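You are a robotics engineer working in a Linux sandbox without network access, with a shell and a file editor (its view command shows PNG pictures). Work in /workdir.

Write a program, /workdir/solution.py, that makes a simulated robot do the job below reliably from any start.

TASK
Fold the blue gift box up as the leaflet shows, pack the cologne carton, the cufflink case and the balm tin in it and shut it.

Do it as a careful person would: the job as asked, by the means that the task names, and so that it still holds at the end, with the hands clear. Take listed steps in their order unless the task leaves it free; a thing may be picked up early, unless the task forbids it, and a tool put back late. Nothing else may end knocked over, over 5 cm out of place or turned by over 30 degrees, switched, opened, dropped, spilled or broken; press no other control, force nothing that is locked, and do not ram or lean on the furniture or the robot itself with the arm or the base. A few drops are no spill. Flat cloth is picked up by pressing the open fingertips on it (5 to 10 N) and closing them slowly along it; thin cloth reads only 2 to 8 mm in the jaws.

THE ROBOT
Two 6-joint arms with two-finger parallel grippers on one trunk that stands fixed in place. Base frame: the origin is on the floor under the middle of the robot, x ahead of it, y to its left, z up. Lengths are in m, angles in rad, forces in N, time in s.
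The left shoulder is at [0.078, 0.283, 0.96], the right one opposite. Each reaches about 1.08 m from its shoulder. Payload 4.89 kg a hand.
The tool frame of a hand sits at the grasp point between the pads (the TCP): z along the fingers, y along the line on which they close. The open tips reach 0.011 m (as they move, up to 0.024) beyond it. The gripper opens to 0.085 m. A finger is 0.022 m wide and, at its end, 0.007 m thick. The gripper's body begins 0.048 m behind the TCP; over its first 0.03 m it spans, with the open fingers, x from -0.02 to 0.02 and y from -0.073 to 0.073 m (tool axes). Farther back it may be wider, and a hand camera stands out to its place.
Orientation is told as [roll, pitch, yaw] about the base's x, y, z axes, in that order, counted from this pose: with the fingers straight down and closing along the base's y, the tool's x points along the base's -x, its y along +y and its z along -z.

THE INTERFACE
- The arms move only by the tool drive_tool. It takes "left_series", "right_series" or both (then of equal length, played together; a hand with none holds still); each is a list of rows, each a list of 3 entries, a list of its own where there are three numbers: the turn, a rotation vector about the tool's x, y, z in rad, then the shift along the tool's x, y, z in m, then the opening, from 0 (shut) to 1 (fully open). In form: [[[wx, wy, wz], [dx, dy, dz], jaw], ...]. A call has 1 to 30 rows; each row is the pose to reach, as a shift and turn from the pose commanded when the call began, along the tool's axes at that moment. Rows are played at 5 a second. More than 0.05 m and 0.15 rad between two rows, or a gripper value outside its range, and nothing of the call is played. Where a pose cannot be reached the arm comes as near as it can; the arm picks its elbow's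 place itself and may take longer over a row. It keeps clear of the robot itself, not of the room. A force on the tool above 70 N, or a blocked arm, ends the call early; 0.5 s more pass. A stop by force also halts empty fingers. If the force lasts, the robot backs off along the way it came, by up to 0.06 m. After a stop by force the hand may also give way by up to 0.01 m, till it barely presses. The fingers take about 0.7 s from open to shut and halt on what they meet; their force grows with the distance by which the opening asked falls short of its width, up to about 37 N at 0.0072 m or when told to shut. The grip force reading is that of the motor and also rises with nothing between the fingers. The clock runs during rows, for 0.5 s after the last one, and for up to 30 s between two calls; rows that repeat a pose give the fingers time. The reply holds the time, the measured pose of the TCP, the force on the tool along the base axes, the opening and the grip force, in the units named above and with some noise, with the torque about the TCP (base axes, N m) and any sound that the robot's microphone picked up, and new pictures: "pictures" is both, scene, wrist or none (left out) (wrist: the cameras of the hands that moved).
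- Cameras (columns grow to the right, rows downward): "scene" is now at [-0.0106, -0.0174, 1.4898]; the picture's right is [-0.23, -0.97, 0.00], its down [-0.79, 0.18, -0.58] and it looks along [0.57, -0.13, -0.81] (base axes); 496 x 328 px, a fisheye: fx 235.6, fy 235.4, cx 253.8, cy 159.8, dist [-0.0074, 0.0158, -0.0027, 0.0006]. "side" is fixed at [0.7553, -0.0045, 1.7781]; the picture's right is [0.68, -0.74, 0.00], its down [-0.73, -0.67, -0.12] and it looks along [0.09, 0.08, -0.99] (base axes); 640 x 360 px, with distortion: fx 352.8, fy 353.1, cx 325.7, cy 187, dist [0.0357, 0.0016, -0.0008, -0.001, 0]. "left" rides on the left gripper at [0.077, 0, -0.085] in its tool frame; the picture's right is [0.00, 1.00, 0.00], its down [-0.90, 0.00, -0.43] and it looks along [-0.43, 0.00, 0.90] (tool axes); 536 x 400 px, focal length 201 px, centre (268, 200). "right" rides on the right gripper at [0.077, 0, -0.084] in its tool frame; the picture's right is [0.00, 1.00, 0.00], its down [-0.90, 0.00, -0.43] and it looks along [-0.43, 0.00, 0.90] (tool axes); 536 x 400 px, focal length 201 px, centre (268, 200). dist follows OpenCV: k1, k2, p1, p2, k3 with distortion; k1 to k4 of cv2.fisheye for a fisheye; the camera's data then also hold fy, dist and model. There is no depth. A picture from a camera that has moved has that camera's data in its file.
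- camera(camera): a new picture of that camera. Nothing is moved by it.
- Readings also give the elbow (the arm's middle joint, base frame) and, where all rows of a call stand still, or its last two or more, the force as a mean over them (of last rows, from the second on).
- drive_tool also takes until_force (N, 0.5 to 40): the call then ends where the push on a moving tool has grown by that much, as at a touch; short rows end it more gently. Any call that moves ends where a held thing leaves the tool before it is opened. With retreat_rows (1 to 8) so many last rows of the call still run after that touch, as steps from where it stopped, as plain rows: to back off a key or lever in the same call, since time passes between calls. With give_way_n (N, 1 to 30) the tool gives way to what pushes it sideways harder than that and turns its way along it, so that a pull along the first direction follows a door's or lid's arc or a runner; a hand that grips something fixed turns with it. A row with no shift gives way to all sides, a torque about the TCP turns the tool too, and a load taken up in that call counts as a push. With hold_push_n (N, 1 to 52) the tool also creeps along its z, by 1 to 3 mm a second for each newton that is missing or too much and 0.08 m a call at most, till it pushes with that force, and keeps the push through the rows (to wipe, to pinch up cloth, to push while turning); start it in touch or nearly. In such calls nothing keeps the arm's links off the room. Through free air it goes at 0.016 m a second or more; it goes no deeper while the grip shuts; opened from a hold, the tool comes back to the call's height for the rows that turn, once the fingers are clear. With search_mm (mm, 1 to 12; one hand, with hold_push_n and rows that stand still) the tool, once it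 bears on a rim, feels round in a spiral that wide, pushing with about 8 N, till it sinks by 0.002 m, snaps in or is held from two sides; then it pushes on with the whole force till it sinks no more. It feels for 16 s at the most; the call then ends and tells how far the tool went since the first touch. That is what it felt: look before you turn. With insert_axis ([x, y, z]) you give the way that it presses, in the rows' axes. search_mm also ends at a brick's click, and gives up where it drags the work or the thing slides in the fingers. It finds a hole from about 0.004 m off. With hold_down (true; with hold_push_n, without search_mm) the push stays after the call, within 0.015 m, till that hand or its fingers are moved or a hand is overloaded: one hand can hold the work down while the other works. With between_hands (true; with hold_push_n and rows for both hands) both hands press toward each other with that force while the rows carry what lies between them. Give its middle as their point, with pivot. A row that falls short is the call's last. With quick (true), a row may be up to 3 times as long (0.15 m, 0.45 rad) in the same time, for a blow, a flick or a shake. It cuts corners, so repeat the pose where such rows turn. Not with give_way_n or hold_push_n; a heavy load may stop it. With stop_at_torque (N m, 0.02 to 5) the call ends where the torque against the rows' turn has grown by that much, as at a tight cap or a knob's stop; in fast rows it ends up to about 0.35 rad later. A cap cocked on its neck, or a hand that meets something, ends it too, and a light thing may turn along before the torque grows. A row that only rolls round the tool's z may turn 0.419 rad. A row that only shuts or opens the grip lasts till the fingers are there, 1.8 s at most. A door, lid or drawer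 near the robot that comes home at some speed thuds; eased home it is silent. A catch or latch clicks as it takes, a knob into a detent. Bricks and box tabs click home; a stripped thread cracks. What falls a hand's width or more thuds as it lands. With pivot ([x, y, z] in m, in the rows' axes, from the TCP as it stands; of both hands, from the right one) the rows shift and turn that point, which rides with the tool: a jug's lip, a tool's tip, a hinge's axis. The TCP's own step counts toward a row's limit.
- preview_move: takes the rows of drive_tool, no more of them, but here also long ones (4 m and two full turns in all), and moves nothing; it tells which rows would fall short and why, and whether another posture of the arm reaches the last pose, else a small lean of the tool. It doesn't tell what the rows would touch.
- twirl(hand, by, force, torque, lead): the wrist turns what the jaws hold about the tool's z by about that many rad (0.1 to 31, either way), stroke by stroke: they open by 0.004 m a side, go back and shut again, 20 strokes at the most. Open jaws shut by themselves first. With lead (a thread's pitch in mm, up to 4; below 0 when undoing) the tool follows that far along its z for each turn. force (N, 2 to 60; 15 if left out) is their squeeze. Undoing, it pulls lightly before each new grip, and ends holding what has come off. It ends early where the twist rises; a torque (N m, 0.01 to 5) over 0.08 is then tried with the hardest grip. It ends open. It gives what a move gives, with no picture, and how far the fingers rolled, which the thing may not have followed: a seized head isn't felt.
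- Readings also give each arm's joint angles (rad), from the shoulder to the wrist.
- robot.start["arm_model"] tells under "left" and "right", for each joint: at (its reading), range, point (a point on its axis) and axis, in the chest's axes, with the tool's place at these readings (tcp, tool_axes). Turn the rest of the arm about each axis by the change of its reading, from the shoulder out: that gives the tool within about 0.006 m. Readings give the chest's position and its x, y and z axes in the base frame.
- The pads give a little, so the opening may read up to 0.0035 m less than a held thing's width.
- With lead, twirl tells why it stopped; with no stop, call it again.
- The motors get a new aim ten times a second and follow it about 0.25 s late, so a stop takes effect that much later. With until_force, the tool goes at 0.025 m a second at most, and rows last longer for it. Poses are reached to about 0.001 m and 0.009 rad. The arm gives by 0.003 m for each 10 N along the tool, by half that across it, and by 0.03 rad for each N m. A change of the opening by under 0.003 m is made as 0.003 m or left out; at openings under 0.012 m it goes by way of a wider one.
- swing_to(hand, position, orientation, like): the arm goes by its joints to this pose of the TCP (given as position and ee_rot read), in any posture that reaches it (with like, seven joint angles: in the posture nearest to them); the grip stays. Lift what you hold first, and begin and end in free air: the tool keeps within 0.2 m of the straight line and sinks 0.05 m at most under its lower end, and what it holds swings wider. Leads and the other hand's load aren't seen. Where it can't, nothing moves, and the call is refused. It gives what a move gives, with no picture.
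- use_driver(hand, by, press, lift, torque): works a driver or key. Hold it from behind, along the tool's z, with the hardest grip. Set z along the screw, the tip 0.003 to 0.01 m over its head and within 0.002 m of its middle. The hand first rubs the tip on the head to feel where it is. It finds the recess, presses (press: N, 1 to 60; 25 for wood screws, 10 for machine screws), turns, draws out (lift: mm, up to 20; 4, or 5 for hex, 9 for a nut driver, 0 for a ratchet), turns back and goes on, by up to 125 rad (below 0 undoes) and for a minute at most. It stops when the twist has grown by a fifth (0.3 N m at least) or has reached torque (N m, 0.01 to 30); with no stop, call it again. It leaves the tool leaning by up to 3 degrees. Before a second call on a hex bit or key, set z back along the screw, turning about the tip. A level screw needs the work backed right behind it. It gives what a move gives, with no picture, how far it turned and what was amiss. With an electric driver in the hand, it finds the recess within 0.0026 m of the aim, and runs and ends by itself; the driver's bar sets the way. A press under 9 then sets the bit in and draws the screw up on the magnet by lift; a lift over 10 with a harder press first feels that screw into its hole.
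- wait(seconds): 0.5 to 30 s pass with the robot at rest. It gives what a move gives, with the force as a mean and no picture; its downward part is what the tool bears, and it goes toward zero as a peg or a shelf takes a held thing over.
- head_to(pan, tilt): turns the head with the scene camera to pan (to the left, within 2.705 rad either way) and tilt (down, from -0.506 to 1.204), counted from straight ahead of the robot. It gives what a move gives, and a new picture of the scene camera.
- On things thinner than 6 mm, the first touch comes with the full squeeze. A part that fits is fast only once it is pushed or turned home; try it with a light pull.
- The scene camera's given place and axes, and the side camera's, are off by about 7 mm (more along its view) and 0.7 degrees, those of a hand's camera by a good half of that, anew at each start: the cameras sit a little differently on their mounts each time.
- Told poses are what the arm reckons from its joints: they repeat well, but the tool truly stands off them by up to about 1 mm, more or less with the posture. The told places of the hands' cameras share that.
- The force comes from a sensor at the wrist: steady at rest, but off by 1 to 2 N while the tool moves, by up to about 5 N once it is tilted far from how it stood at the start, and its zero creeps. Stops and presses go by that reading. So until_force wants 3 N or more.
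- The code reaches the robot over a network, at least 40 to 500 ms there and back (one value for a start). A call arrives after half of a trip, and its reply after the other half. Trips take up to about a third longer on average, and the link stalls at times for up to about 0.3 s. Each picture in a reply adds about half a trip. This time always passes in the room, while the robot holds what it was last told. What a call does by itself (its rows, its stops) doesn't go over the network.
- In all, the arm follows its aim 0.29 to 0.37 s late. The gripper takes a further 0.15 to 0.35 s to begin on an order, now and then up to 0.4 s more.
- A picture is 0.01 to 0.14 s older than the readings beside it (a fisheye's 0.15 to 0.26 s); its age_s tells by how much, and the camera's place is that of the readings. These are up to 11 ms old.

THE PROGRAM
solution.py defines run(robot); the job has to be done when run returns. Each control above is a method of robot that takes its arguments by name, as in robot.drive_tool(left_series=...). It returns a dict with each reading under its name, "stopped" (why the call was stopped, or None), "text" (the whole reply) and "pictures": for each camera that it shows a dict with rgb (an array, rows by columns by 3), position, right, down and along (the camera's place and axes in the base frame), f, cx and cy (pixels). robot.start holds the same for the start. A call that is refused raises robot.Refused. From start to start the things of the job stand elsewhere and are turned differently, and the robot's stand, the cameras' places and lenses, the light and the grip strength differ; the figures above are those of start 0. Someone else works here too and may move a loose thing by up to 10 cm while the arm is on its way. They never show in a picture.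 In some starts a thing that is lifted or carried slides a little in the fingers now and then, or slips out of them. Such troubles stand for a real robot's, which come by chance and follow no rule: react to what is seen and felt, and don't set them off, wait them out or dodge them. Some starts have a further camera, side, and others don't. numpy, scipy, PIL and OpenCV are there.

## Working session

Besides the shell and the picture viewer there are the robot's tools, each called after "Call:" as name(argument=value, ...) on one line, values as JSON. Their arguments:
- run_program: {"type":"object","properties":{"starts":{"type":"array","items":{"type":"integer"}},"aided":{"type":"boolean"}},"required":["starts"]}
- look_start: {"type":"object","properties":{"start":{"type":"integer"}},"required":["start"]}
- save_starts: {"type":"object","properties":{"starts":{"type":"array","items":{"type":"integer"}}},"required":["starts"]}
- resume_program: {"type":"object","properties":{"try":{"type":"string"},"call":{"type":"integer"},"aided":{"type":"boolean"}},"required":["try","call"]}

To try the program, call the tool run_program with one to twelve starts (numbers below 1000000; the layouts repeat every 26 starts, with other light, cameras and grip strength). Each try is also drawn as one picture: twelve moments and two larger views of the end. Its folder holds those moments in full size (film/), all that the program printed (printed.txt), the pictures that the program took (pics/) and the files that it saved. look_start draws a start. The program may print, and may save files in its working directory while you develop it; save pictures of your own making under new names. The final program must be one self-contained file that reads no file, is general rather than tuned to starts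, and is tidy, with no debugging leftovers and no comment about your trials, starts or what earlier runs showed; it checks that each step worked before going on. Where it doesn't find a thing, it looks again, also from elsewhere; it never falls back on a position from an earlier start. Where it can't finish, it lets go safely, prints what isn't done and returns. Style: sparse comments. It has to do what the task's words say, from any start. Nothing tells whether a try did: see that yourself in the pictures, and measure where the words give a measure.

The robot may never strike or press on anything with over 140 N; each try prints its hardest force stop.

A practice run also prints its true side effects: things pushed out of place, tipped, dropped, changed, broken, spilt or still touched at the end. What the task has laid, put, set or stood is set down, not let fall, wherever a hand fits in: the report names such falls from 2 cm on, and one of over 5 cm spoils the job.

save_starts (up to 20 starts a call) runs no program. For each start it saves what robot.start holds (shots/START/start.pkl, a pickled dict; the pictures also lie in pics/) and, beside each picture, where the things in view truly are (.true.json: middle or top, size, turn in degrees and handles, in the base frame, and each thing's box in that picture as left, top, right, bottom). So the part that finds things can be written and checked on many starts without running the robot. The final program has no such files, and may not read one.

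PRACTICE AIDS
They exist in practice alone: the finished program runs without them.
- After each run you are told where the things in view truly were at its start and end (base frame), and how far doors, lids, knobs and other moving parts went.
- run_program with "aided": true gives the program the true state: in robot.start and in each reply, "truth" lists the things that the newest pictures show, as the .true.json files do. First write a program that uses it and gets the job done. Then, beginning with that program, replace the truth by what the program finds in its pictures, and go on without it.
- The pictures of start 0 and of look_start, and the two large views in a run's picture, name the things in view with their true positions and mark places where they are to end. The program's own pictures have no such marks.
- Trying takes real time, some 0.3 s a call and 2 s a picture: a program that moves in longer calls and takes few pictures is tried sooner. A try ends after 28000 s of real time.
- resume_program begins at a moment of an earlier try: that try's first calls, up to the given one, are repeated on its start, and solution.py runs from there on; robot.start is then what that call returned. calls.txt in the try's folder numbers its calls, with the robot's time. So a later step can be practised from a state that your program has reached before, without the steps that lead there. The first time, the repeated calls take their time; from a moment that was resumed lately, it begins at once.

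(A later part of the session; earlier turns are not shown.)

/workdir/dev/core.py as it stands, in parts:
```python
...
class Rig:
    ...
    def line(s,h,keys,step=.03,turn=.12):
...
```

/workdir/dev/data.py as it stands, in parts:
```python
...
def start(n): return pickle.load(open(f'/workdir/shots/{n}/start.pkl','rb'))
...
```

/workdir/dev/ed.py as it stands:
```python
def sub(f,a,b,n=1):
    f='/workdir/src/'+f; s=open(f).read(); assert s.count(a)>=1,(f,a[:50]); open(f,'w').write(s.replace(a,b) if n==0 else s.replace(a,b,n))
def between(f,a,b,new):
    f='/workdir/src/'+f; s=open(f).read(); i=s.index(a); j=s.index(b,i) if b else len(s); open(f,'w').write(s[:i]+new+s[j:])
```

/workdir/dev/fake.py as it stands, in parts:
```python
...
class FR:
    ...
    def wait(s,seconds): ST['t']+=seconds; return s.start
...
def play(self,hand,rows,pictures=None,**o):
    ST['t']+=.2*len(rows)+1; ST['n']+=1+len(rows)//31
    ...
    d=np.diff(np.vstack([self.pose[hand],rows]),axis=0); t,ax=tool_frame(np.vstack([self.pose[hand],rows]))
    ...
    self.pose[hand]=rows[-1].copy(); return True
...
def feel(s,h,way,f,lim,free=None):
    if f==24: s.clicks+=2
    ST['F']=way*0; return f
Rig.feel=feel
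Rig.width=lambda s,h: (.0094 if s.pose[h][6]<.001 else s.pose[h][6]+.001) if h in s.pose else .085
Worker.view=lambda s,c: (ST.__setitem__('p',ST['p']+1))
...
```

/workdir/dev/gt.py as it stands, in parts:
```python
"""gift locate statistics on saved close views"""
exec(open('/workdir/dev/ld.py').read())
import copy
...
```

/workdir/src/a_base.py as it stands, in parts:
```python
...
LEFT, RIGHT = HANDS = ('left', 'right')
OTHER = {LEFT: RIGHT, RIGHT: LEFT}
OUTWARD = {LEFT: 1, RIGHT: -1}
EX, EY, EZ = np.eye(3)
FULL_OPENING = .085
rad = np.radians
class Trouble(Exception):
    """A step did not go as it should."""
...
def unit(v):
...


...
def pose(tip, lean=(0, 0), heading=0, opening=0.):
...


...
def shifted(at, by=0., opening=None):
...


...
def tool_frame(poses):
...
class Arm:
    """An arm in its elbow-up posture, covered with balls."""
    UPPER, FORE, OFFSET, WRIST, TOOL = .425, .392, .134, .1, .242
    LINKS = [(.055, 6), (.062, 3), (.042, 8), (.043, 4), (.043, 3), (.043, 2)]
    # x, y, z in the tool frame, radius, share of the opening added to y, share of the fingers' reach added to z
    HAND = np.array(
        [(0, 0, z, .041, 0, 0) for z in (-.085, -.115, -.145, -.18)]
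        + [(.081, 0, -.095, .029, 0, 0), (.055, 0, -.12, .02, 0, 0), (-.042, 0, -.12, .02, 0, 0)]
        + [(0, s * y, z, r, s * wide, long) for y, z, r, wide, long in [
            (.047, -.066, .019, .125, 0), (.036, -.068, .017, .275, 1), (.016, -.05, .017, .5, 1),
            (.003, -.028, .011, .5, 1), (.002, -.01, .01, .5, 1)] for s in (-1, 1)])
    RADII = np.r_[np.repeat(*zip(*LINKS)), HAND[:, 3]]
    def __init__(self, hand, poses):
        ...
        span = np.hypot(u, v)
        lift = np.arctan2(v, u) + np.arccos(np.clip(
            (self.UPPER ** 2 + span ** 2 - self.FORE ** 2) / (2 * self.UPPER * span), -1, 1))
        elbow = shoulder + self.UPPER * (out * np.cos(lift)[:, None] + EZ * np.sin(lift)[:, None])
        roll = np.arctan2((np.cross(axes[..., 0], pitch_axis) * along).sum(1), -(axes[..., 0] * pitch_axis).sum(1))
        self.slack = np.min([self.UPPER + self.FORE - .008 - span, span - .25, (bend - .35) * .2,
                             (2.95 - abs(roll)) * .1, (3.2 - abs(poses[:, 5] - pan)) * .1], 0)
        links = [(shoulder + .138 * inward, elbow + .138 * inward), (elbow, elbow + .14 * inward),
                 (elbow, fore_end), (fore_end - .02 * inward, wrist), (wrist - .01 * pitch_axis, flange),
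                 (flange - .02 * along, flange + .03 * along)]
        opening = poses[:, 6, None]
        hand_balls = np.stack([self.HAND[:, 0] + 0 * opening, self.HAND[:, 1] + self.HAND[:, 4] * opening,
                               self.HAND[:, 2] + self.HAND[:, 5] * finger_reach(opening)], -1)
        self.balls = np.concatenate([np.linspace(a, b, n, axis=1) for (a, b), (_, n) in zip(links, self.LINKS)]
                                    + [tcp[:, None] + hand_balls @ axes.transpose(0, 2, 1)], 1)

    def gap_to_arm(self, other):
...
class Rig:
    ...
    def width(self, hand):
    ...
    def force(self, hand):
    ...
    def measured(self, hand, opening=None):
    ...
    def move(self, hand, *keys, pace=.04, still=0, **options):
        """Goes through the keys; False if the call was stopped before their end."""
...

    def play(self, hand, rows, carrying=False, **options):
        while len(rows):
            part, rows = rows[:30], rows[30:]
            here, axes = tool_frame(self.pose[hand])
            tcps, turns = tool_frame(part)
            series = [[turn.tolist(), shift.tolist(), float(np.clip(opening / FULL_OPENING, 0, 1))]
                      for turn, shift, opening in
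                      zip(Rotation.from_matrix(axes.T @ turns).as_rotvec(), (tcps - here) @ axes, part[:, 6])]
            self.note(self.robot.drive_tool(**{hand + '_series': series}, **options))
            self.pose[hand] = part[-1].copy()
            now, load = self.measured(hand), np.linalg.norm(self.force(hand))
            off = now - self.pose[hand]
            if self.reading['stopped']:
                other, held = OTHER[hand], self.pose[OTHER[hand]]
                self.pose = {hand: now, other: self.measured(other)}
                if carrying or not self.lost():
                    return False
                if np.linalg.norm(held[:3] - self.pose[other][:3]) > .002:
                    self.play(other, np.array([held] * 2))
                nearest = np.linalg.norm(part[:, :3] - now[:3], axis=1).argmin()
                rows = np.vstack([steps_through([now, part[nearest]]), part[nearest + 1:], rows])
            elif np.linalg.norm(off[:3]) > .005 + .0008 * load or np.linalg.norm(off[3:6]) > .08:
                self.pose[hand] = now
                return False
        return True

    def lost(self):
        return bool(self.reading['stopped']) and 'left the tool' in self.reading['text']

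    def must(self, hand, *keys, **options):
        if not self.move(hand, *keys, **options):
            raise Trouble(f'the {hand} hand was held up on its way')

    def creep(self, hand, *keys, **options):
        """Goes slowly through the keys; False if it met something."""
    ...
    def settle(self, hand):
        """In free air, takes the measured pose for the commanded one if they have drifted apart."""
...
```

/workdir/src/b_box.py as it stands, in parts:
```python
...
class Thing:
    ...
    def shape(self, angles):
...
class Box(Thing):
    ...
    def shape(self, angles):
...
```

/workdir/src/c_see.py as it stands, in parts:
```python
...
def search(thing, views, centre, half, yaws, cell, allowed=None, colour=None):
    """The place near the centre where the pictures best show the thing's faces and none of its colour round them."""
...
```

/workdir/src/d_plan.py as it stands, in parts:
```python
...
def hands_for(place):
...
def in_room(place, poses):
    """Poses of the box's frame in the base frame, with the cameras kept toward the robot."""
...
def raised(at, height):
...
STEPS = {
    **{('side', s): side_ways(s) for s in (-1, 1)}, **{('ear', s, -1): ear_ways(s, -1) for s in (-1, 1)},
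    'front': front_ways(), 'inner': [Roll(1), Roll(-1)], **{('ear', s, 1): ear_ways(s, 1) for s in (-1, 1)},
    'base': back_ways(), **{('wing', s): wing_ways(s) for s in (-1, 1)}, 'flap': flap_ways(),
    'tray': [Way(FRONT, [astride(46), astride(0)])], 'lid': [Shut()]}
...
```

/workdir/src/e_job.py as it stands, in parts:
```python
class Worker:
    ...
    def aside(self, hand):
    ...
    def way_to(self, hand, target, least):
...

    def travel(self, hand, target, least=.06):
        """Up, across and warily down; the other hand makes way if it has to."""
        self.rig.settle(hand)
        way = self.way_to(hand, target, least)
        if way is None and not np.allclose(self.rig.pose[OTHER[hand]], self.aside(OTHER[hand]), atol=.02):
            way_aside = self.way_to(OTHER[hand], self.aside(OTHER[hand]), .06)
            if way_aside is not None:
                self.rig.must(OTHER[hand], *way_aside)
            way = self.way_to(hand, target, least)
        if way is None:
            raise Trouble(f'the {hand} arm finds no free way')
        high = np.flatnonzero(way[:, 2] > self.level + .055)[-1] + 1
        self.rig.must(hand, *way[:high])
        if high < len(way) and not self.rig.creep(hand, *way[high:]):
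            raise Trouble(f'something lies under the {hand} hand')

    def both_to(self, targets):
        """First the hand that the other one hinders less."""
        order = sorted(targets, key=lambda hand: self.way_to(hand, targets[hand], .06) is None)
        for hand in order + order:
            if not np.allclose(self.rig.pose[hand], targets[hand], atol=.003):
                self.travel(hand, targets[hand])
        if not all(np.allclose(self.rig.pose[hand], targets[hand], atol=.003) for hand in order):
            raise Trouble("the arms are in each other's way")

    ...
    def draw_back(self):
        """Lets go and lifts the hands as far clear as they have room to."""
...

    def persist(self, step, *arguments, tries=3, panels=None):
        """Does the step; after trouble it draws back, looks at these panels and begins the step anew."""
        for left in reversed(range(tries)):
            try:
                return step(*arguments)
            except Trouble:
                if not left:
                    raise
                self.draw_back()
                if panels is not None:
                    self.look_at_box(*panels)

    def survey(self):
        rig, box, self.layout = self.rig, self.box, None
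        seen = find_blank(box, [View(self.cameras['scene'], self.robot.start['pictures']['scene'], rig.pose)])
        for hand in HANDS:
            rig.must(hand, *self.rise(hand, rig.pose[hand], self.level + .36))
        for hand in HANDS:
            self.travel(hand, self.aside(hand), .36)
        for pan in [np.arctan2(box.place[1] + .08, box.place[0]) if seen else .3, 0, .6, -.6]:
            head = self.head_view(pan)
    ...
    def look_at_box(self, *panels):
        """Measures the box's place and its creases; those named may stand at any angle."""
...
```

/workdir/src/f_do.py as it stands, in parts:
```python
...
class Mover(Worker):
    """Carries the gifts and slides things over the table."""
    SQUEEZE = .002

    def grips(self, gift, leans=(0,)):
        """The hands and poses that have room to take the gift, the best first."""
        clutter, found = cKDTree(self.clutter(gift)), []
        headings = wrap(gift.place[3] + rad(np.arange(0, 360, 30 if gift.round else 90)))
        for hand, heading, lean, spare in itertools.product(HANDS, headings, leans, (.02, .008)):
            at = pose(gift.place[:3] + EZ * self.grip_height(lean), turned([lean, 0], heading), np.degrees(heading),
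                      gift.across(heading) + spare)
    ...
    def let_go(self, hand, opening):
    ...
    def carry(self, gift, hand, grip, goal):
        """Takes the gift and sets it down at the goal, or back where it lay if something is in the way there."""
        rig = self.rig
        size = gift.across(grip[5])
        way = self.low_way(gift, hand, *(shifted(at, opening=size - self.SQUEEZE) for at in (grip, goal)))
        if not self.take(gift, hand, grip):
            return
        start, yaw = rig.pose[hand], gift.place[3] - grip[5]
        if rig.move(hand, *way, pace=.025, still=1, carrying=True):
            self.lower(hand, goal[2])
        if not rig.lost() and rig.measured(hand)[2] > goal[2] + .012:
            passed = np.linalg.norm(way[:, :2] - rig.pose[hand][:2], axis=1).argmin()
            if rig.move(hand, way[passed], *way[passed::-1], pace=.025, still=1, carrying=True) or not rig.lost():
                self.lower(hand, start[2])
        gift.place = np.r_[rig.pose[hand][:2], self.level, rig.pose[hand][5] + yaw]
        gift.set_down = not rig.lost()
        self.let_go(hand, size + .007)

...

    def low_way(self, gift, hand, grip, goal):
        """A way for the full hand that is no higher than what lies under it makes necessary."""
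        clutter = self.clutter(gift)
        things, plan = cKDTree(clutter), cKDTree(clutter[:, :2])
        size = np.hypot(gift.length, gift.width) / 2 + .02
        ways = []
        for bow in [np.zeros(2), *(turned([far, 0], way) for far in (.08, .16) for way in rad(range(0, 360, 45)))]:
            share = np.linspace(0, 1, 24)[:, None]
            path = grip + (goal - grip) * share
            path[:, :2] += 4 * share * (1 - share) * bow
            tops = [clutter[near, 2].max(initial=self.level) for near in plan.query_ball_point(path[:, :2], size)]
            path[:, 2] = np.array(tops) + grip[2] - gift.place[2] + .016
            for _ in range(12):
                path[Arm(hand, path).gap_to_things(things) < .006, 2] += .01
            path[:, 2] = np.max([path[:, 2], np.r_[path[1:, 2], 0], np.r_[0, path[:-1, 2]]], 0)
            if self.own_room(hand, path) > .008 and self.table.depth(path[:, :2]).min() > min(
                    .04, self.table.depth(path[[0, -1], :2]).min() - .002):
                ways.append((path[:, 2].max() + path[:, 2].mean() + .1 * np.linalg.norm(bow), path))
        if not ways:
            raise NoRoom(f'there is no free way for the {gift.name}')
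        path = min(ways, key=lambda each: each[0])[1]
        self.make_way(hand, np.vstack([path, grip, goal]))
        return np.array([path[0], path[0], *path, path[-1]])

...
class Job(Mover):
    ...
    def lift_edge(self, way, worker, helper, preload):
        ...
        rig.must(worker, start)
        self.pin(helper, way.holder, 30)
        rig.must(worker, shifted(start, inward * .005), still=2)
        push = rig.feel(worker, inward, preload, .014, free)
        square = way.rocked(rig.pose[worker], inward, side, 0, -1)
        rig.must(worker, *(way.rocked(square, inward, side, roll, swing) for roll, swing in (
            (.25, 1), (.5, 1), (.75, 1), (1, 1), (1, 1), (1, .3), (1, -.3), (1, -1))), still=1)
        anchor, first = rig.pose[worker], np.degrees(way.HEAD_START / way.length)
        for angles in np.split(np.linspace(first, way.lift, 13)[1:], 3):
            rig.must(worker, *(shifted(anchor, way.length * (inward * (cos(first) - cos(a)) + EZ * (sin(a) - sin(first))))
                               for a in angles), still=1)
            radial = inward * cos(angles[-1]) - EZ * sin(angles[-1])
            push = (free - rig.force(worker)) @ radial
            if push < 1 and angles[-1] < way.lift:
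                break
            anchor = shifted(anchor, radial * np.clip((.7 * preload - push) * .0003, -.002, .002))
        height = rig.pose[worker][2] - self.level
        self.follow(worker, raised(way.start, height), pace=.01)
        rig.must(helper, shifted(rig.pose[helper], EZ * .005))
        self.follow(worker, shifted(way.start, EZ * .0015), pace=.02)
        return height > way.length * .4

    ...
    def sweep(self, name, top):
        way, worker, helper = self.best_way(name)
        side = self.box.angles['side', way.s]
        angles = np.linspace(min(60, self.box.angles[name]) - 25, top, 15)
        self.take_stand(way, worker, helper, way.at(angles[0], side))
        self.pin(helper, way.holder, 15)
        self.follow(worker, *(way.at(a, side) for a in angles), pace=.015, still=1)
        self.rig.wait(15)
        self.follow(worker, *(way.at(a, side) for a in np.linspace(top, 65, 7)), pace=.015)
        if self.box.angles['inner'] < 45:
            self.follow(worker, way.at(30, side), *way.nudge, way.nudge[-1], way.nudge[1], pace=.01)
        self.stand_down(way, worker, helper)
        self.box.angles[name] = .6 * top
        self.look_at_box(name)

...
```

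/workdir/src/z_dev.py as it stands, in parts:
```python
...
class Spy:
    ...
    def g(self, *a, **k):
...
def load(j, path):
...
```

```bash
cd /workdir; cat > src/t_low.py <<'EOF'
def main(j):
    rig=j.rig; h=RIGHT; rig.pose[h][6]=.030; z=rig.pose[h][2]
    def T(tag): print(tag,(rig.measured(h)[2]-.7397)*1e3,rig.reading['stopped'],[l[:200] for l in rig.reading['text'].split('tilt:')[-1].split('\n')[1:]],rig.force(h),rig.reading['time_s'])
    at=rig.pose[h].copy(); print(at*[1e3,1e3,1e3,57,57,57,1e3], Arm(h,at).slack*1e3, rig.reading['right_joint angles'])
    for pace,f in ((.005,8),(.002,8),(.005,20),(.02,8)):
        r=rig.move(h,shifted(at,-EZ*.015),pace=pace,until_force=f,carrying=True); T((pace,f,r))
        rig.move(h,at,still=2)
    r=rig.move(h,shifted(at,-EZ*.015),pace=.005,carrying=True); T(('plain',r))
EOF
src/mk t_low.py
```

```text
(no output)
```

Call:
resume_program(try="054_start0", call=102, aided=true)

```text
start 0: the program ran to its end; ended at 246 s after 9 calls; force stops 0; side effects: gift cologne is still touched; picture: runs/055_start0/film.png
truly, at the start (base frame, m): blue gift box middle [0.809, 0.103, 0.741], turned -8.0 degrees; cologne carton middle [0.99, 0.021, 0.751], turned -3.0 degrees; blue gift box inside top [0.809, 0.105, 0.743], turned -8.0 degrees; cufflink case middle [0.535, -0.058, 0.751], turned -31.0 degrees; balm tin middle [1.02, 0.122, 0.75], turned 142.0 degrees; gift box leaflet middle [0.794, 0.528, 0.873], turned 8.0 degrees; blue gift box left lid wing middle [0.728, 0.295, 0.741], turned to 0.0 degrees (shut 90.0, open 0.0); blue gift box lid flap middle [0.844, 0.358, 0.741], turned to -0.0 degrees (shut 90.0, open 0.0); blue gift box lid middle [0.833, 0.278, 0.741], turned to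 -0.0 degrees (shut 90.0, open 0.0); blue gift box left back ear middle [0.705, 0.208, 0.741], turned to 0.0 degrees (shut 90.0, open 0.0); blue gift box back wall middle [0.822, 0.193, 0.741], turned to -0.0 degrees (shut 90.0, open 0.0); blue gift box right lid wing middle [0.939, 0.266, 0.741], turned to 0.0 degrees (shut 90.0, open 0.0); blue gift box left side middle [0.692, 0.119, 0.741], turned to -0.0 degrees (shut 90.0, open 0.0); blue gift box right back ear middle [0.938, 0.176, 0.741], turned to 0.0 degrees (shut 90.0, open 0.0); blue gift box left front ear middle [0.68, 0.03, 0.741], turned to -0.0 degrees (shut 90.0, open 0.0); blue gift box inner wall middle [0.789, -0.046, 0.741], turned to -0.0 degrees (shut 90.0, open 0.0)
truly, at the end (base frame, m): blue gift box middle [0.683, 0.019, 0.741], turned -6.0 degrees; cologne carton middle [0.888, -0.068, 0.751], turned -3.0 degrees; blue gift box inside top [0.683, 0.02, 0.743], turned -6.0 degrees; cufflink case middle [0.518, 0.168, 0.751], turned -30.0 degrees; balm tin middle [1.02, 0.122, 0.75], turned 142.0 degrees; blue gift box right front ear middle [0.792, -0.083, 0.742], turned to 0.0 degrees (shut 90.0, open 0.0); blue gift box right side middle [0.801, 0.007, 0.742], turned to 0.0 degrees (shut 90.0, open 0.0); blue gift box right back ear middle [0.81, 0.096, 0.742], turned to 0.0 degrees (shut 90.0, open 0.0); blue gift box front wall middle [0.674, -0.072, 0.742], turned to 0.0 degrees (shut 90.0, open 0.0); blue gift box wall top middle [0.671, -0.102, 0.742], turned to 0.0 degrees (shut 90.0, open 0.0); blue gift box inner wall middle [0.668, -0.131, 0.742], turned to 0.0 degrees (shut 90.0, open 0.0); blue gift box lid middle [0.701, 0.194, 0.741], turned to 0.0 degrees (shut 90.0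, open 0.0); blue gift box back wall middle [0.692, 0.109, 0.741], turned to -0.0 degrees (shut 90.0, open 0.0); blue gift box right lid wing middle [0.807, 0.186, 0.742], turned to 0.0 degrees (shut 90.0, open 0.0); blue gift box lid flap middle [0.709, 0.274, 0.741], turned to -0.0 degrees (shut 90.0, open 0.0); blue gift box left lid wing middle [0.595, 0.208, 0.742], turned to 0.0 degrees (shut 90.0, open 0.0)
truly, parts that move: blue gift box left lid wing turns from 90 (shut) to 0 (open) degrees: 0 at the start, 0 to 0 on the way, 0 at the end; blue gift box lid flap turns from 90 (shut) to 0 (open) degrees: -0 at the start, -0 to -0 on the way, -0 at the end; blue gift box lid turns from 90 (shut) to 0 (open) degrees: -0 at the start, -0 to -0 on the way, 0 at the end; blue gift box left back ear turns from 90 (shut) to 0 (open) degrees: 0 at the start, 0 to 0.2 on the way, 0.2 at the end; blue gift box back wall turns from 90 (shut) to 0 (open) degrees: -0 at the start, -0 to -0 on the way, -0 at the end; blue gift box right lid wing turns from 90 (shut) to 0 (open) degrees: 0 at the start, 0 to 0 on the way, 0 at the end; blue gift box left side turns from 90 (shut) to 0 (open) degrees: -0 at the start, -0 to -0 on the way, -0 at the end; blue gift box right back ear turns from 90 (shut) to 0 (open) degrees: 0 at the start, 0 to 0 on the way, 0 at the end
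[885.1 -67.9 768.7 -34.8   1.9  -3.1  30. ] [125.7] [0.314, 1.03, 0.0, 1.225, 2.834, 1.778, 0.305]
(0.005, 8, False) 25.826275733927705 stopped in row 3 (right hand): the force on the tool changed by as much as was asked; the commanded pose now lies on the row's line, as far along as the tool got ["stopped in row 3 (right hand): the force on the tool changed by as much as was asked; the commanded pose now lies on the row's line, as far along as the tool got"] [ 0.7  3.  -0.3] 235.0
(0.002, 8, False) 23.239331332355782 stopped in row 7 (right hand): the force on the tool changed by as much as was asked; the commanded pose now lies on the row's line, as far along as the tool got ["stopped in row 7 (right hand): the force on the tool changed by as much as was asked; the commanded pose now lies on the row's line, as far along as the tool got"] [1.1 2.6 0. ] 238.4
(0.005, 20, True) 20.144146026863098 None [] [0.5 1.6 8.7] 241.0
(0.02, 8, False) 19.539331332355857 stopped in row 1 (right hand): the force on the tool changed by as much as was asked; the commanded pose now lies on the row's line, as far along as the tool got ["stopped in row 1 (right hand): the force on the tool changed by as much as was asked; the commanded pose now lies on the row's line, as far along as the tool got"] [1.  2.4 0.8] 243.9
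('plain', True) 19.21783135537247 None [] [-0.6  2.   8.4] 246.5
```

```bash
cd /workdir; cat > src/t_pre.py <<'EOF'
def series(rig,hand,rows):
    here,axes=tool_frame(rig.pose[hand]); t,R=tool_frame(np.array(rows))
    return [[a.tolist(),b.tolist(),float(o/FULL_OPENING)] for a,b,o in zip(Rotation.from_matrix(axes.T@R).as_rotvec(),(t-here)@axes,np.array(rows)[:,6])]
def main(j):
    rig=j.rig; r=np.random.default_rng(1); out=[]; j.box.place=np.array([.6,0,.74,0])
    home={h:pose([.45,.4*OUTWARD[h],1.1]) for h in HANDS}
    for h in HANDS: rig.must(h,home[h])
    W=[w for ways in STEPS.values() for w in ways if w.holder is not None]
    while len(out)<500:
        P=np.array([r.uniform(.5,.78),r.uniform(-.2,.2),.74,rad(r.uniform(-80,80)+180*(r.random()<.2))]); H=hands_for(P); w=W[r.integers(len(W))]; a,b=w.stands[r.integers(len(w.stands))]
        T={H[w.worker]:in_room(P,a),H[w.helper]:in_room(P,b)}; mover=HANDS[r.integers(2)]; still=OTHER[mover]
        d=unit(r.normal(size=3)+[0,1.5*OUTWARD[mover],.7]); T[mover]=shifted(T[mover],r.normal(size=3)*.02)
        s=np.linspace(.25,-.1,71); line=np.array([shifted(T[mover],d*k) for k in s]); A=Arm(mover,line); B=Arm(still,T[still]); g=A.gap_to_arm(B)
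        k=np.argmax(g<.06)
        if g[0]<.06 or g.min()>-.01 or k+20>len(s) or B.slack[0]<.01 or A.slack[k:k+20].min()<.01 or g[k:k+20].min()>-.005: continue
        pre=[shifted(home[mover]),]*3+[raised(line[0],1.05),line[0]]
        rows={mover:np.vstack([pre,line[k:k+20]]),still:np.array([(home[still]+raised(T[still],1.0))/2,raised(T[still],1.0)]+[T[still]]*23)}
        try: o=SPY.r.preview_move(**{h+'_series':series(rig,h,rows[h]) for h in HANDS})
        except SPY.Refused as e: o={'text':'REFUSED '+str(e)}
        out.append((mover,rows,o['text']))
        if len(out)<5: print(o['text'][:700],'\n',(g[k:k+20]*1e3).round())
    pickle.dump(out,open('pre.pkl','wb'))
EOF
src/mk t_pre.py
```

```text
(no output)
```

Call:
run_program(starts=[7], aided=true)

```text
start 7: the program ran to its end; ended at 71 s after 502 calls; force stops 0; side effects: none; picture: runs/056_start7/film.png
truly, at the start (base frame, m): blue gift box middle [0.59, 0.036, 0.741], turned -38.0 degrees; cologne carton middle [0.806, -0.108, 0.751], turned 142.0 degrees; blue gift box inside top [0.591, 0.037, 0.743], turned -38.0 degrees; cufflink case middle [0.373, 0.124, 0.751], turned 40.0 degrees; balm tin middle [0.669, -0.184, 0.75], turned 22.0 degrees; blue gift box left back ear middle [0.552, 0.18, 0.741], turned to 0.0 degrees (shut 90.0, open 0.0); blue gift box left side middle [0.497, 0.109, 0.741], turned to -0.0 degrees (shut 90.0, open 0.0); blue gift box left lid wing middle [0.617, 0.243, 0.741], turned to 0.0 degrees (shut 90.0, open 0.0); blue gift box back wall middle [0.646, 0.107, 0.741], turned to -0.0 degrees (shut 90.0, open 0.0); blue gift box right front ear middle [0.627, -0.108, 0.741], turned to -0.0 degrees (shut 90.0, open 0.0); blue gift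 box left front ear middle [0.441, 0.038, 0.741], turned to -0.0 degrees (shut 90.0, open 0.0); blue gift box lid middle [0.699, 0.175, 0.741], turned to -0.0 degrees (shut 90.0, open 0.0); blue gift box inner wall middle [0.497, -0.082, 0.741], turned to -0.0 degrees (shut 90.0, open 0.0); blue gift box wall top middle [0.515, -0.059, 0.741], turned to -0.0 degrees (shut 90.0, open 0.0); blue gift box front wall middle [0.534, -0.035, 0.741], turned to -0.0 degrees (shut 90.0, open 0.0); blue gift box lid flap middle [0.749, 0.238, 0.741], turned to -0.0 degrees (shut 90.0, open 0.0)
truly, at the end (base frame, m): blue gift box middle [0.59, 0.036, 0.741], turned -38.0 degrees; cologne carton middle [0.806, -0.108, 0.751], turned 142.0 degrees; blue gift box inside top [0.591, 0.037, 0.743], turned -38.0 degrees; cufflink case middle [0.373, 0.124, 0.751], turned 40.0 degrees; balm tin middle [0.669, -0.184, 0.75], turned 22.0 degrees; blue gift box left lid wing middle [0.617, 0.243, 0.741], turned to 0.0 degrees (shut 90.0, open 0.0)
truly, parts that move: blue gift box left back ear turns from 90 (shut) to 0 (open) degrees: 0 at the start, 0 to 0 on the way, 0 at the end; blue gift box left side turns from 90 (shut) to 0 (open) degrees: -0 at the start, -0 to -0 on the way, -0 at the end; blue gift box left lid wing turns from 90 (shut) to 0 (open) degrees: 0 at the start, 0 to 0 on the way, 0 at the end; blue gift box back wall turns from 90 (shut) to 0 (open) degrees: -0 at the start, -0 to -0 on the way, -0 at the end; blue gift box right front ear turns from 90 (shut) to 0 (open) degrees: -0 at the start, -0 to -0 on the way, -0 at the end; blue gift box left front ear turns from 90 (shut) to 0 (open) degrees: -0 at the start, -0 to -0 on the way, -0 at the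 end; blue gift box lid turns from 90 (shut) to 0 (open) degrees: -0 at the start, -0 to -0 on the way, -0 at the end; blue gift box inner wall turns from 90 (shut) to 0 (open) degrees: -0 at the start, -0 to -0 on the way, -0 at the end
left hand would fall short: row 4, 5, 6 (row 4: joint 3 at its end (1 is at the shoulder); short by 0.158 m and 0.262 rad; another posture of the arm reaches the last pose) 
 [ 58.  53.  49.  44.  39.  34.  30.  25.  21.  17.  12.   8.   5.   1.  -4.  -8. -11. -14. -16. -16.]
every row is in reach 
 [58. 53. 49. 45. 41. 37. 33. 29. 25. 22. 19. 16. 13. 10.  8.  6.  5.  1. -3. -8.]
left hand would fall short: row 4, 5, 6 (row 4: joint 3 at its end (1 is at the shoulder); short by 0.216 m and 0.244 rad; another posture of the arm reaches the last pose) 
 [ 58.  53.  49.  44.  39.  35.  30.  26.  21.  17.  13.   9.   5.   2.  -2.  -5.  -8. -10. -13. -17.]
every row is in reach 
 [57. 53. 49. 45. 42. 38. 35. 32. 29. 26. 22. 18. 14. 11.  8.  5.  3.  1. -2. -5.]
```

```bash
cd /workdir; cat > /tmp/d5.py <<'EOF'
exec(open('/workdir/dev/ld.py').read())
import re,collections
out=pickle.load(open('/workdir/runs/056_start7/pre.pkl','rb'))
C=collections.Counter(re.sub(r'[\d.]+(, \d+)*','#',t)[:170] for _,_,t in out)
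for k,v in C.most_common(12): print(v,k)
EOF
python3 /tmp/d5.py
```

```text
427 every row is in reach
23 right hand would fall short: row # (row #: joint # at its end (# is at the shoulder); short by # m and # rad; another posture of the arm reaches the last pose)
20 left hand would fall short: row # (row #: joint # at its end (# is at the shoulder); short by # m and # rad; another posture of the arm reaches the last pose)
10 right hand would fall short: row # (row #: the arm would meet the other arm; short by # m and # rad; another posture of the arm reaches the last pose)
9 left hand would fall short: row # (row #: the arm would meet the other arm; short by # m and # rad; another posture of the arm reaches the last pose)
4 left hand would fall short: row # (row #: the arm would meet the robot's body; short by # m and # rad; another posture of the arm reaches the last pose)
3 left hand would fall short: row # (row #: joint # at its end (# is at the shoulder); short by # m and # rad; another posture of the arm reaches the last pose)
right hand 
2 right hand would fall short: row # (row #: the arm would meet the robot's body; short by # m and # rad; another posture of the arm reaches the last pose)
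1 left hand would fall short: row # (row #: the arm would meet the robot's body; short by # m and # rad; no clear posture reaches the last pose from here; it does with the 
1 left hand would fall short: row # (row #: the arm would meet the other arm; short by # m and # rad; another posture of the arm reaches the last pose)
right hand would fal
```

```bash
cd /workdir; cat > /tmp/d5.py <<'EOF'
exec(open('/workdir/dev/ld.py').read())
import re,collections
out=pickle.load(open('/workdir/runs/056_start7/pre.pkl','rb'))
for m,rows,t in out:
    if 'other arm' in t:
        l=[x for x in t.split('\n') if 'other arm' in x][0]; k=int(re.search(r'\(row (\d+)',l).group(1))-1
        a=Arm(LEFT,rows[LEFT][k]); b=Arm(RIGHT,rows[RIGHT][k]); D=np.linalg.norm(a.balls[0][:,None]-b.balls[0],axis=2)-Arm.RADII[:,None]-Arm.RADII
        o=D.argmin(); print(m[0],l[:50],k+1,(int(o//D.shape[1])-26,int(o%D.shape[1])-26,round(D.min()*1e3)),re.search(r'short by [\d.]+',l).group(0))
ok=[Arm(LEFT,r[LEFT][5:]).gap_to_arm(Arm(RIGHT,r[RIGHT][5:])).min() for m,r,t in out if t.startswith('every')]
print(np.percentile(ok,[0,10,50,90])*1e3)
EOF
python3 /tmp/d5.py
```

```text
l left hand would fall short: row 20, 21, 22, 23, 24 20 (7, -5, -5) short by 0.005
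l left hand would fall short: row 20, 21, 22, 23, 24 20 (6, 4, -3) short by 0.008
l left hand would fall short: row 23, 24, 25 (row 23 23 (4, 3, -23) short by 0.007
r right hand would fall short: row 18, 19, 20, 21, 2 18 (-18, -5, 10) short by 0.004
r right hand would fall short: row 21, 22, 23, 24, 2 21 (-5, -1, 5) short by 0.003
l left hand would fall short: row 25 (row 25: the ar 25 (3, 8, -8) short by 0.008
l left hand would fall short: row 23, 24, 25 (row 23 23 (4, 6, -16) short by 0.004
r right hand would fall short: row 24, 25 (row 24: t 24 (4, -3, -19) short by 0.005
l left hand would fall short: row 23, 24, 25 (row 23 23 (-1, 8, -8) short by 0.006
r right hand would fall short: row 23, 24, 25 (row 2 23 (-2, -5, -3) short by 0.005
r right hand would fall short: row 4, 5, 6, 7, 8, 9, 4 (-18, 4, -9) short by 0.003
l left hand would fall short: row 22, 23, 24, 25 (ro 22 (4, 3, -20) short by 0.007
r right hand would fall short: row 24, 25 (row 24: t 24 (-5, 6, -10) short by 0.007
l left hand would fall short: row 23, 24, 25 (row 23 23 (4, -1, -21) short by 0.004
r right hand would fall short: row 25 (row 25: the a 25 (3, 8, -8) short by 0.006
r right hand would fall short: row 22, 23, 24, 25 (r 22 (-1, -5, 3) short by 0.004
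l left hand would fall short: row 24, 25 (row 24: th 24 (-1, 4, -20) short by 0.006
r right hand would fall short: row 25 (row 25: the a 25 (0, 8, -14) short by 0.004
r right hand would fall short: row 23, 24, 25 (row 2 23 (4, -1, -15) short by 0.004
r right hand would fall short: row 23, 24, 25 (row 2 23 (7, 4, -21) short by 0.006
r left hand would fall short: row 2 (row 2: the arm  2 (-1, 8, -7) short by 0.006
[-37.2 -28.9 -18.   -7.6]
```

```bash
cd /workdir; cat > src/t_low.py <<'EOF'
def main(j):
    rig=j.rig; h=RIGHT; rig.pose[h][6]=.030
    for o in (.027,.024,.02,0):
        rig.move(h,shifted(rig.pose[h],opening=o),still=6); print(o,rig.width(h),rig.reading['right_finger_force'],[l[:200] for l in rig.reading['text'].split('tilt:')[-1].split('\n')[1:]])
    rig.wait(10); rig.creep(h,shifted(rig.pose[h],-EZ*.02)); j.robot.camera(camera='right'); rig.move(h,shifted(rig.pose[h],opening=.05),still=4); rig.move(h,shifted(rig.pose[h],EZ*.06))
EOF
src/mk t_low.py
```

```text
(no output)
```

Call:
resume_program(try="054_start0", call=102, aided=true)

```text
start 0: the program ran to its end; ended at 257 s after 9 calls; force stops 0; side effects: none; picture: runs/057_start0/film.png
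truly, at the start (base frame, m): blue gift box middle [0.809, 0.103, 0.741], turned -8.0 degrees; cologne carton middle [0.99, 0.021, 0.751], turned -3.0 degrees; blue gift box inside top [0.809, 0.105, 0.743], turned -8.0 degrees; cufflink case middle [0.535, -0.058, 0.751], turned -31.0 degrees; balm tin middle [1.02, 0.122, 0.75], turned 142.0 degrees; gift box leaflet middle [0.794, 0.528, 0.873], turned 8.0 degrees; blue gift box left lid wing middle [0.728, 0.295, 0.741], turned to 0.0 degrees (shut 90.0, open 0.0); blue gift box lid flap middle [0.844, 0.358, 0.741], turned to -0.0 degrees (shut 90.0, open 0.0); blue gift box lid middle [0.833, 0.278, 0.741], turned to -0.0 degrees (shut 90.0, open 0.0); blue gift box left back ear middle [0.705, 0.208, 0.741], turned to 0.0 degrees (shut 90.0, open 0.0); blue gift box back wall middle [0.822, 0.193, 0.741], turned to -0.0 degrees (shut 90.0, open 0.0); blue gift box right lid wing middle [0.939, 0.266, 0.741], turned to 0.0 degrees (shut 90.0, open 0.0); blue gift box left side middle [0.692, 0.119, 0.741], turned to -0.0 degrees (shut 90.0, open 0.0); blue gift box right back ear middle [0.938, 0.176, 0.741], turned to 0.0 degrees (shut 90.0, open 0.0); blue gift box left front ear middle [0.68, 0.03, 0.741], turned to -0.0 degrees (shut 90.0, open 0.0); blue gift box inner wall middle [0.789, -0.046, 0.741], turned to -0.0 degrees (shut 90.0, open 0.0)
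truly, at the end (base frame, m): blue gift box middle [0.683, 0.019, 0.741], turned -6.0 degrees; cologne carton middle [0.885, -0.069, 0.751], turned -3.0 degrees; blue gift box inside top [0.683, 0.02, 0.743], turned -6.0 degrees; cufflink case middle [0.518, 0.168, 0.751], turned -30.0 degrees; balm tin middle [1.02, 0.122, 0.75], turned 142.0 degrees; blue gift box right front ear middle [0.792, -0.083, 0.742], turned to 0.0 degrees (shut 90.0, open 0.0); blue gift box right side middle [0.801, 0.007, 0.742], turned to 0.0 degrees (shut 90.0, open 0.0); blue gift box right back ear middle [0.81, 0.096, 0.742], turned to 0.0 degrees (shut 90.0, open 0.0); blue gift box front wall middle [0.674, -0.072, 0.742], turned to 0.0 degrees (shut 90.0, open 0.0); blue gift box wall top middle [0.671, -0.102, 0.742], turned to 0.0 degrees (shut 90.0, open 0.0); blue gift box inner wall middle [0.668, -0.131, 0.742], turned to 0.0 degrees (shut 90.0, open 0.0); blue gift box lid middle [0.701, 0.194, 0.741], turned to 0.0 degrees (shut 90.0, open 0.0); blue gift box back wall middle [0.692, 0.109, 0.741], turned to -0.0 degrees (shut 90.0, open 0.0); blue gift box right lid wing middle [0.807, 0.186, 0.742], turned to 0.0 degrees (shut 90.0, open 0.0); blue gift box lid flap middle [0.709, 0.274, 0.741], turned to -0.0 degrees (shut 90.0, open 0.0); blue gift box left lid wing middle [0.595, 0.208, 0.742], turned to 0.0 degrees (shut 90.0, open 0.0)
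truly, parts that move: blue gift box left lid wing turns from 90 (shut) to 0 (open) degrees: 0 at the start, 0 to 0 on the way, 0 at the end; blue gift box lid flap turns from 90 (shut) to 0 (open) degrees: -0 at the start, -0 to -0 on the way, -0 at the end; blue gift box lid turns from 90 (shut) to 0 (open) degrees: -0 at the start, -0 to -0 on the way, 0 at the end; blue gift box left back ear turns from 90 (shut) to 0 (open) degrees: 0 at the start, 0 to 0 on the way, 0 at the end; blue gift box back wall turns from 90 (shut) to 0 (open) degrees: -0 at the start, -0 to -0 on the way, -0 at the end; blue gift box right lid wing turns from 90 (shut) to 0 (open) degrees: 0 at the start, 0 to 0 on the way, 0 at the end; blue gift box left side turns from 90 (shut) to 0 (open) degrees: -0 at the start, -0 to -0 on the way, -0 at the end; blue gift box right back ear turns from 90 (shut) to 0 (open) degrees: 0 at the start, 0 to 0 on the way, 0 at the end
0.027 0.0316 20.3 []
0.024 0.0308 33.6 []
0.02 0.0308 33.9 []
0 0.0308 33.6 []
```

```bash
cd /workdir; cat > /tmp/e3.py <<'EOF'
exec(open('/workdir/dev/ed.py').read())
sub('a_base.py','(wrist - .01 * pitch_axis, flange)','(wrist - .027 * pitch_axis, flange)')
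sub('a_base.py','(.043, 4), (.043, 3), (.043, 2)]','(.043, 4), (.043, 4), (.043, 2)]')
sub('a_base.py','''    def play(self, hand, rows, carrying=False, **options):
        while len(rows):
            part, rows = rows[:30], rows[30:]
''','''    def play(self, hand, rows, least_width=-1., **options):
        """A stop for a lost load counts only if the jaws have closed below the least width: card sets it off too."""
        for _ in range(len(rows) // 10 + 10):
            part, rows = rows[:30], rows[30:]
''')
sub('a_base.py','''                if carrying or not self.lost():
''','''                if 'left the tool' not in self.reading['text'] or self.width(hand) < least_width:
''')
between('a_base.py','''                self.pose[hand] = now
                return False
        return True
''','    def must(','''                self.pose[hand] = now
                return False
            if not len(rows):
                return True
        return False

''')
sub('f_do.py','SQUEEZE = .002','SQUEEZE = .0045')
between('f_do.py',"        start, yaw = rig.pose[hand], gift.place[3] - grip[5]","    def low_way",'''        start, yaw, full = rig.pose[hand], gift.place[3] - grip[5], size - .7 * self.SQUEEZE
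        if rig.move(hand, *way, pace=.025, still=1, least_width=full):
            self.lower(hand, goal[2], full)
        if rig.width(hand) > full and rig.measured(hand)[2] > goal[2] + .017:
            passed = np.linalg.norm(way[:, :2] - rig.pose[hand][:2], axis=1).argmin()
            rig.move(hand, way[passed], *way[passed::-1], pace=.025, still=1, least_width=full)
            self.lower(hand, start[2], full)
        gift.place = np.r_[rig.pose[hand][:2], self.level, rig.pose[hand][5] + yaw]
        gift.set_down = rig.width(hand) > full
        self.let_go(hand, size + .007)

    def lower(self, hand, height, full):
        """Brings what the hand holds down till it is borne."""
        rig, at = self.rig, self.rig.pose[hand]
        if rig.width(hand) > full and rig.creep(hand, np.r_[at[:2], height + .002, at[3:]], least_width=full):
            rig.wait(.5)
            rig.feel(hand, -EZ, 3, .005)

''')
sub('f_do.py','''        for angles in np.split(np.linspace(first, way.lift, 13)[1:], 3):''','''        for third, angles in enumerate(np.split(np.linspace(first, way.lift, 13)[1:], 3)):''')
sub('f_do.py','if push < 1 and angles[-1] < way.lift:','if push < 1 and third == 1:')
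sub('f_do.py','return height > way.length * .4','return third == 2')
sub('f_do.py','''        side = self.box.angles['side', way.s]
        angles = np.linspace(min(60, self.box.angles[name]) - 25, top, 15)
''','''        side, angle = self.box.angles['side', way.s], self.box.angles[name]
        angles = np.linspace(min(60 if angle > 45 else -22, angle) - 25, top, 15)
''')
between('e_job.py','    def travel(self, hand, target, least=.06):','    def both_to','''    def go(self, hand, target, least=.06):
        """Up, across and warily down; False if the arms are in each other's way."""
        rig = self.rig
        rig.settle(hand)
        way = self.way_to(hand, target, least)
        if way is None:
            return False
        high = np.flatnonzero(way[:, 2] > self.level + .055)[-1] + 1
        there = rig.move(hand, *way[:high]) and (high == len(way) or rig.creep(hand, *way[high:]))
        if not there and rig.reading['stopped']:
            raise Trouble(f"something is in the {hand} hand's way")
        return there

    def travel(self, hand, target, least=.06):
        """The other hand makes way if it has to."""
        for movers in ((), (OTHER[hand],), (hand, OTHER[hand])):
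            for each in movers:
                if not np.allclose(self.rig.pose[each], self.aside(each), atol=.02):
                    self.go(each, self.aside(each))
            if self.go(hand, target, least):
                return
        raise Trouble(f'the {hand} arm finds no free way')

''')
between('e_job.py','        for left in reversed(range(tries)):','    def survey','''        for attempt in range(tries):
            try:
                if attempt:
                    self.draw_back()
                if attempt and panels is not None:
                    self.look_at_box(*panels)
                return step(*arguments)
            except Trouble:
                if attempt == tries - 1:
                    raise

''')
sub('e_job.py','tries=3, panels=None','tries=4, panels=None')
EOF
python3 /tmp/e3.py; grep -n "lost\|carrying" src/[a-g]*.py; sed -i 's/^Rig.lost=.*$//' dev/fake.py; sed -i 's/^Rig.width=lambda s,h: (.0094 if s.pose\[h\]\[6\]<.001 else s.pose\[h\]\[6\]+.001)/Rig.width=lambda s,h: (.0094 if s.pose[h][6]<.001 else s.pose[h][6]+.0025)/' dev/fake.py; src/mk; time dev/dry 0
```

```text
src/a_base.py:215:        """A stop for a lost load counts only if the jaws have closed below the least width: card sets it off too."""
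0 ok carry-or35 carry-ul slide carry-or35 carry-al35 LOCK TRAY carry-ol carry-al carry-ul SHUT | 1121s 334c 59p leaf22 arm2 sl3 cpu20
1 ok slide carry-ol20 carry-al35 LOCK TRAY carry-ol carry-al carry-ul SHUT | 1048s 313c 53p leaf40 arm2 sl10 cpu14
2 ok carry-ul slide drag-o drag-a LOCK TRAY carry-ol carry-al carry-ul SHUT | 1047s 312c 54p leaf34 arm2 sl-1 cpu17
3 ok slide LOCK TRAY carry-or carry-al carry-ul SHUT | 956s 285c 47p leaf40 arm2 sl33 cpu14
4 ok carry-ul slide carry-ol35 drag-o carry-ar45 LOCK TRAY carry-ol20 carry-ol carry-ar carry-ul SHUT | 1107s 333c 59p leaf14 arm2 sl9 cpu17
5 ok carry-ul LOCK TRAY carry-ol carry-ar carry-ul SHUT | 965s 291c 48p leaf24 arm2 sl16 cpu8
6 ok carry-ul slide drag-o carry-al35 LOCK TRAY carry-or carry-al carry-ul SHUT | 1049s 315c 55p leaf44 arm2 sl13 cpu17
7 ok slide LOCK TRAY carry-or carry-al carry-ul SHUT | 977s 290c 47p leaf27 arm2 sl13 cpu12
8 ok carry-ul slide carry-ol20 LOCK TRAY carry-ol carry-al carry-ul SHUT | 1031s 311c 53p leaf41 arm2 sl16 cpu14
9 ok slide carry-al20 drag-o LOCK TRAY carry-ol carry-al carry-ul SHUT | 1038s 308c 52p leaf18 arm2 sl9 cpu15
10 ok carry-ar slide carry-ol45 LOCK TRAY carry-ol carry-ar carry-ul SHUT | 1067s 316c 53p leaf13 arm2 sl14 cpu18
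11 ok carry-ul slide LOCK TRAY carry-or carry-al carry-ul SHUT | 993s 298c 50p leaf48 arm2 sl23 cpu16
12 ok carry-ar20 carry-or35 carry-ol20 LOCK TRAY carry-ol carry-ar carry-ul SHUT | 1036s 314c 54p leaf20 arm2 sl10 cpu10
13 ok slide LOCK TRAY carry-ol carry-ar carry-ul SHUT | 984s 292c 47p leaf25 arm2 sl19 cpu13
14 ok carry-ul slide carry-ol35 carry-al35 LOCK TRAY carry-ol carry-al carry-ul SHUT | 1049s 320c 56p leaf48 arm2 sl7 cpu17
15 ok slide carry-ar20 LOCK TRAY carry-ol carry-ar carry-ul SHUT | 990s 297c 50p leaf21 arm2 sl14 cpu13
16 ok carry-ul slide carry-or35 carry-ar35 LOCK TRAY carry-ol carry-ar carry-ul SHUT | 1046s 317c 56p leaf32 arm2 sl12 cpu17
17 ok carry-ol20 carry-ar20 LOCK TRAY carry-ol carry-ar carry-ul SHUT | 1006s 302c 51p leaf48 arm2 sl12 cpu9
18 ok carry-ul slide carry-al20 LOCK TRAY carry-ol20 carry-ol carry-al carry-ul SHUT | 1058s 319c 55p leaf48 arm2 sl9 cpu15
19 ok drag-u carry-ul drag-u slide carry-ul slide carry-ar35 drag-o drag-o LOCK TRAY carry-or35 carry-or carry-al carry-ul SHUT | 1164s 349c 65p leaf42 arm2 sl7 cpu25
20 ok carry-ul slide carry-al35 carry-ol45 LOCK TRAY carry-ol carry-al carry-ul SHUT | 1090s 326c 56p leaf48 arm2 sl9 cpu16
21 ok slide carry-ar35 LOCK TRAY carry-or20 carry-ol carry-ar carry-ur SHUT | 1009s 304c 52p leaf27 arm2 sl11 cpu12
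22 ok carry-ur19 slide LOCK TRAY carry-or carry-ar carry-ur SHUT | 1043s 305c 50p leaf42 arm1 sl18 cpu16
23 ok LOCK TRAY carry-or carry-al carry-ul SHUT | 939s 280c 45p leaf48 arm2 sl17 cpu7
24 ok slide LOCK TRAY carry-ol carry-ar carry-ul SHUT | 955s 286c 47p leaf48 arm2 sl8 cpu13
25 ok carry-ul slide carry-or45 carry-ol19 LOCK TRAY carry-ol carry-ar carry-ul SHUT | 1104s 326c 56p leaf24 arm2 sl13 cpu18
real	3m13.772s
user	6m20.733s
sys	0m1.782s
```

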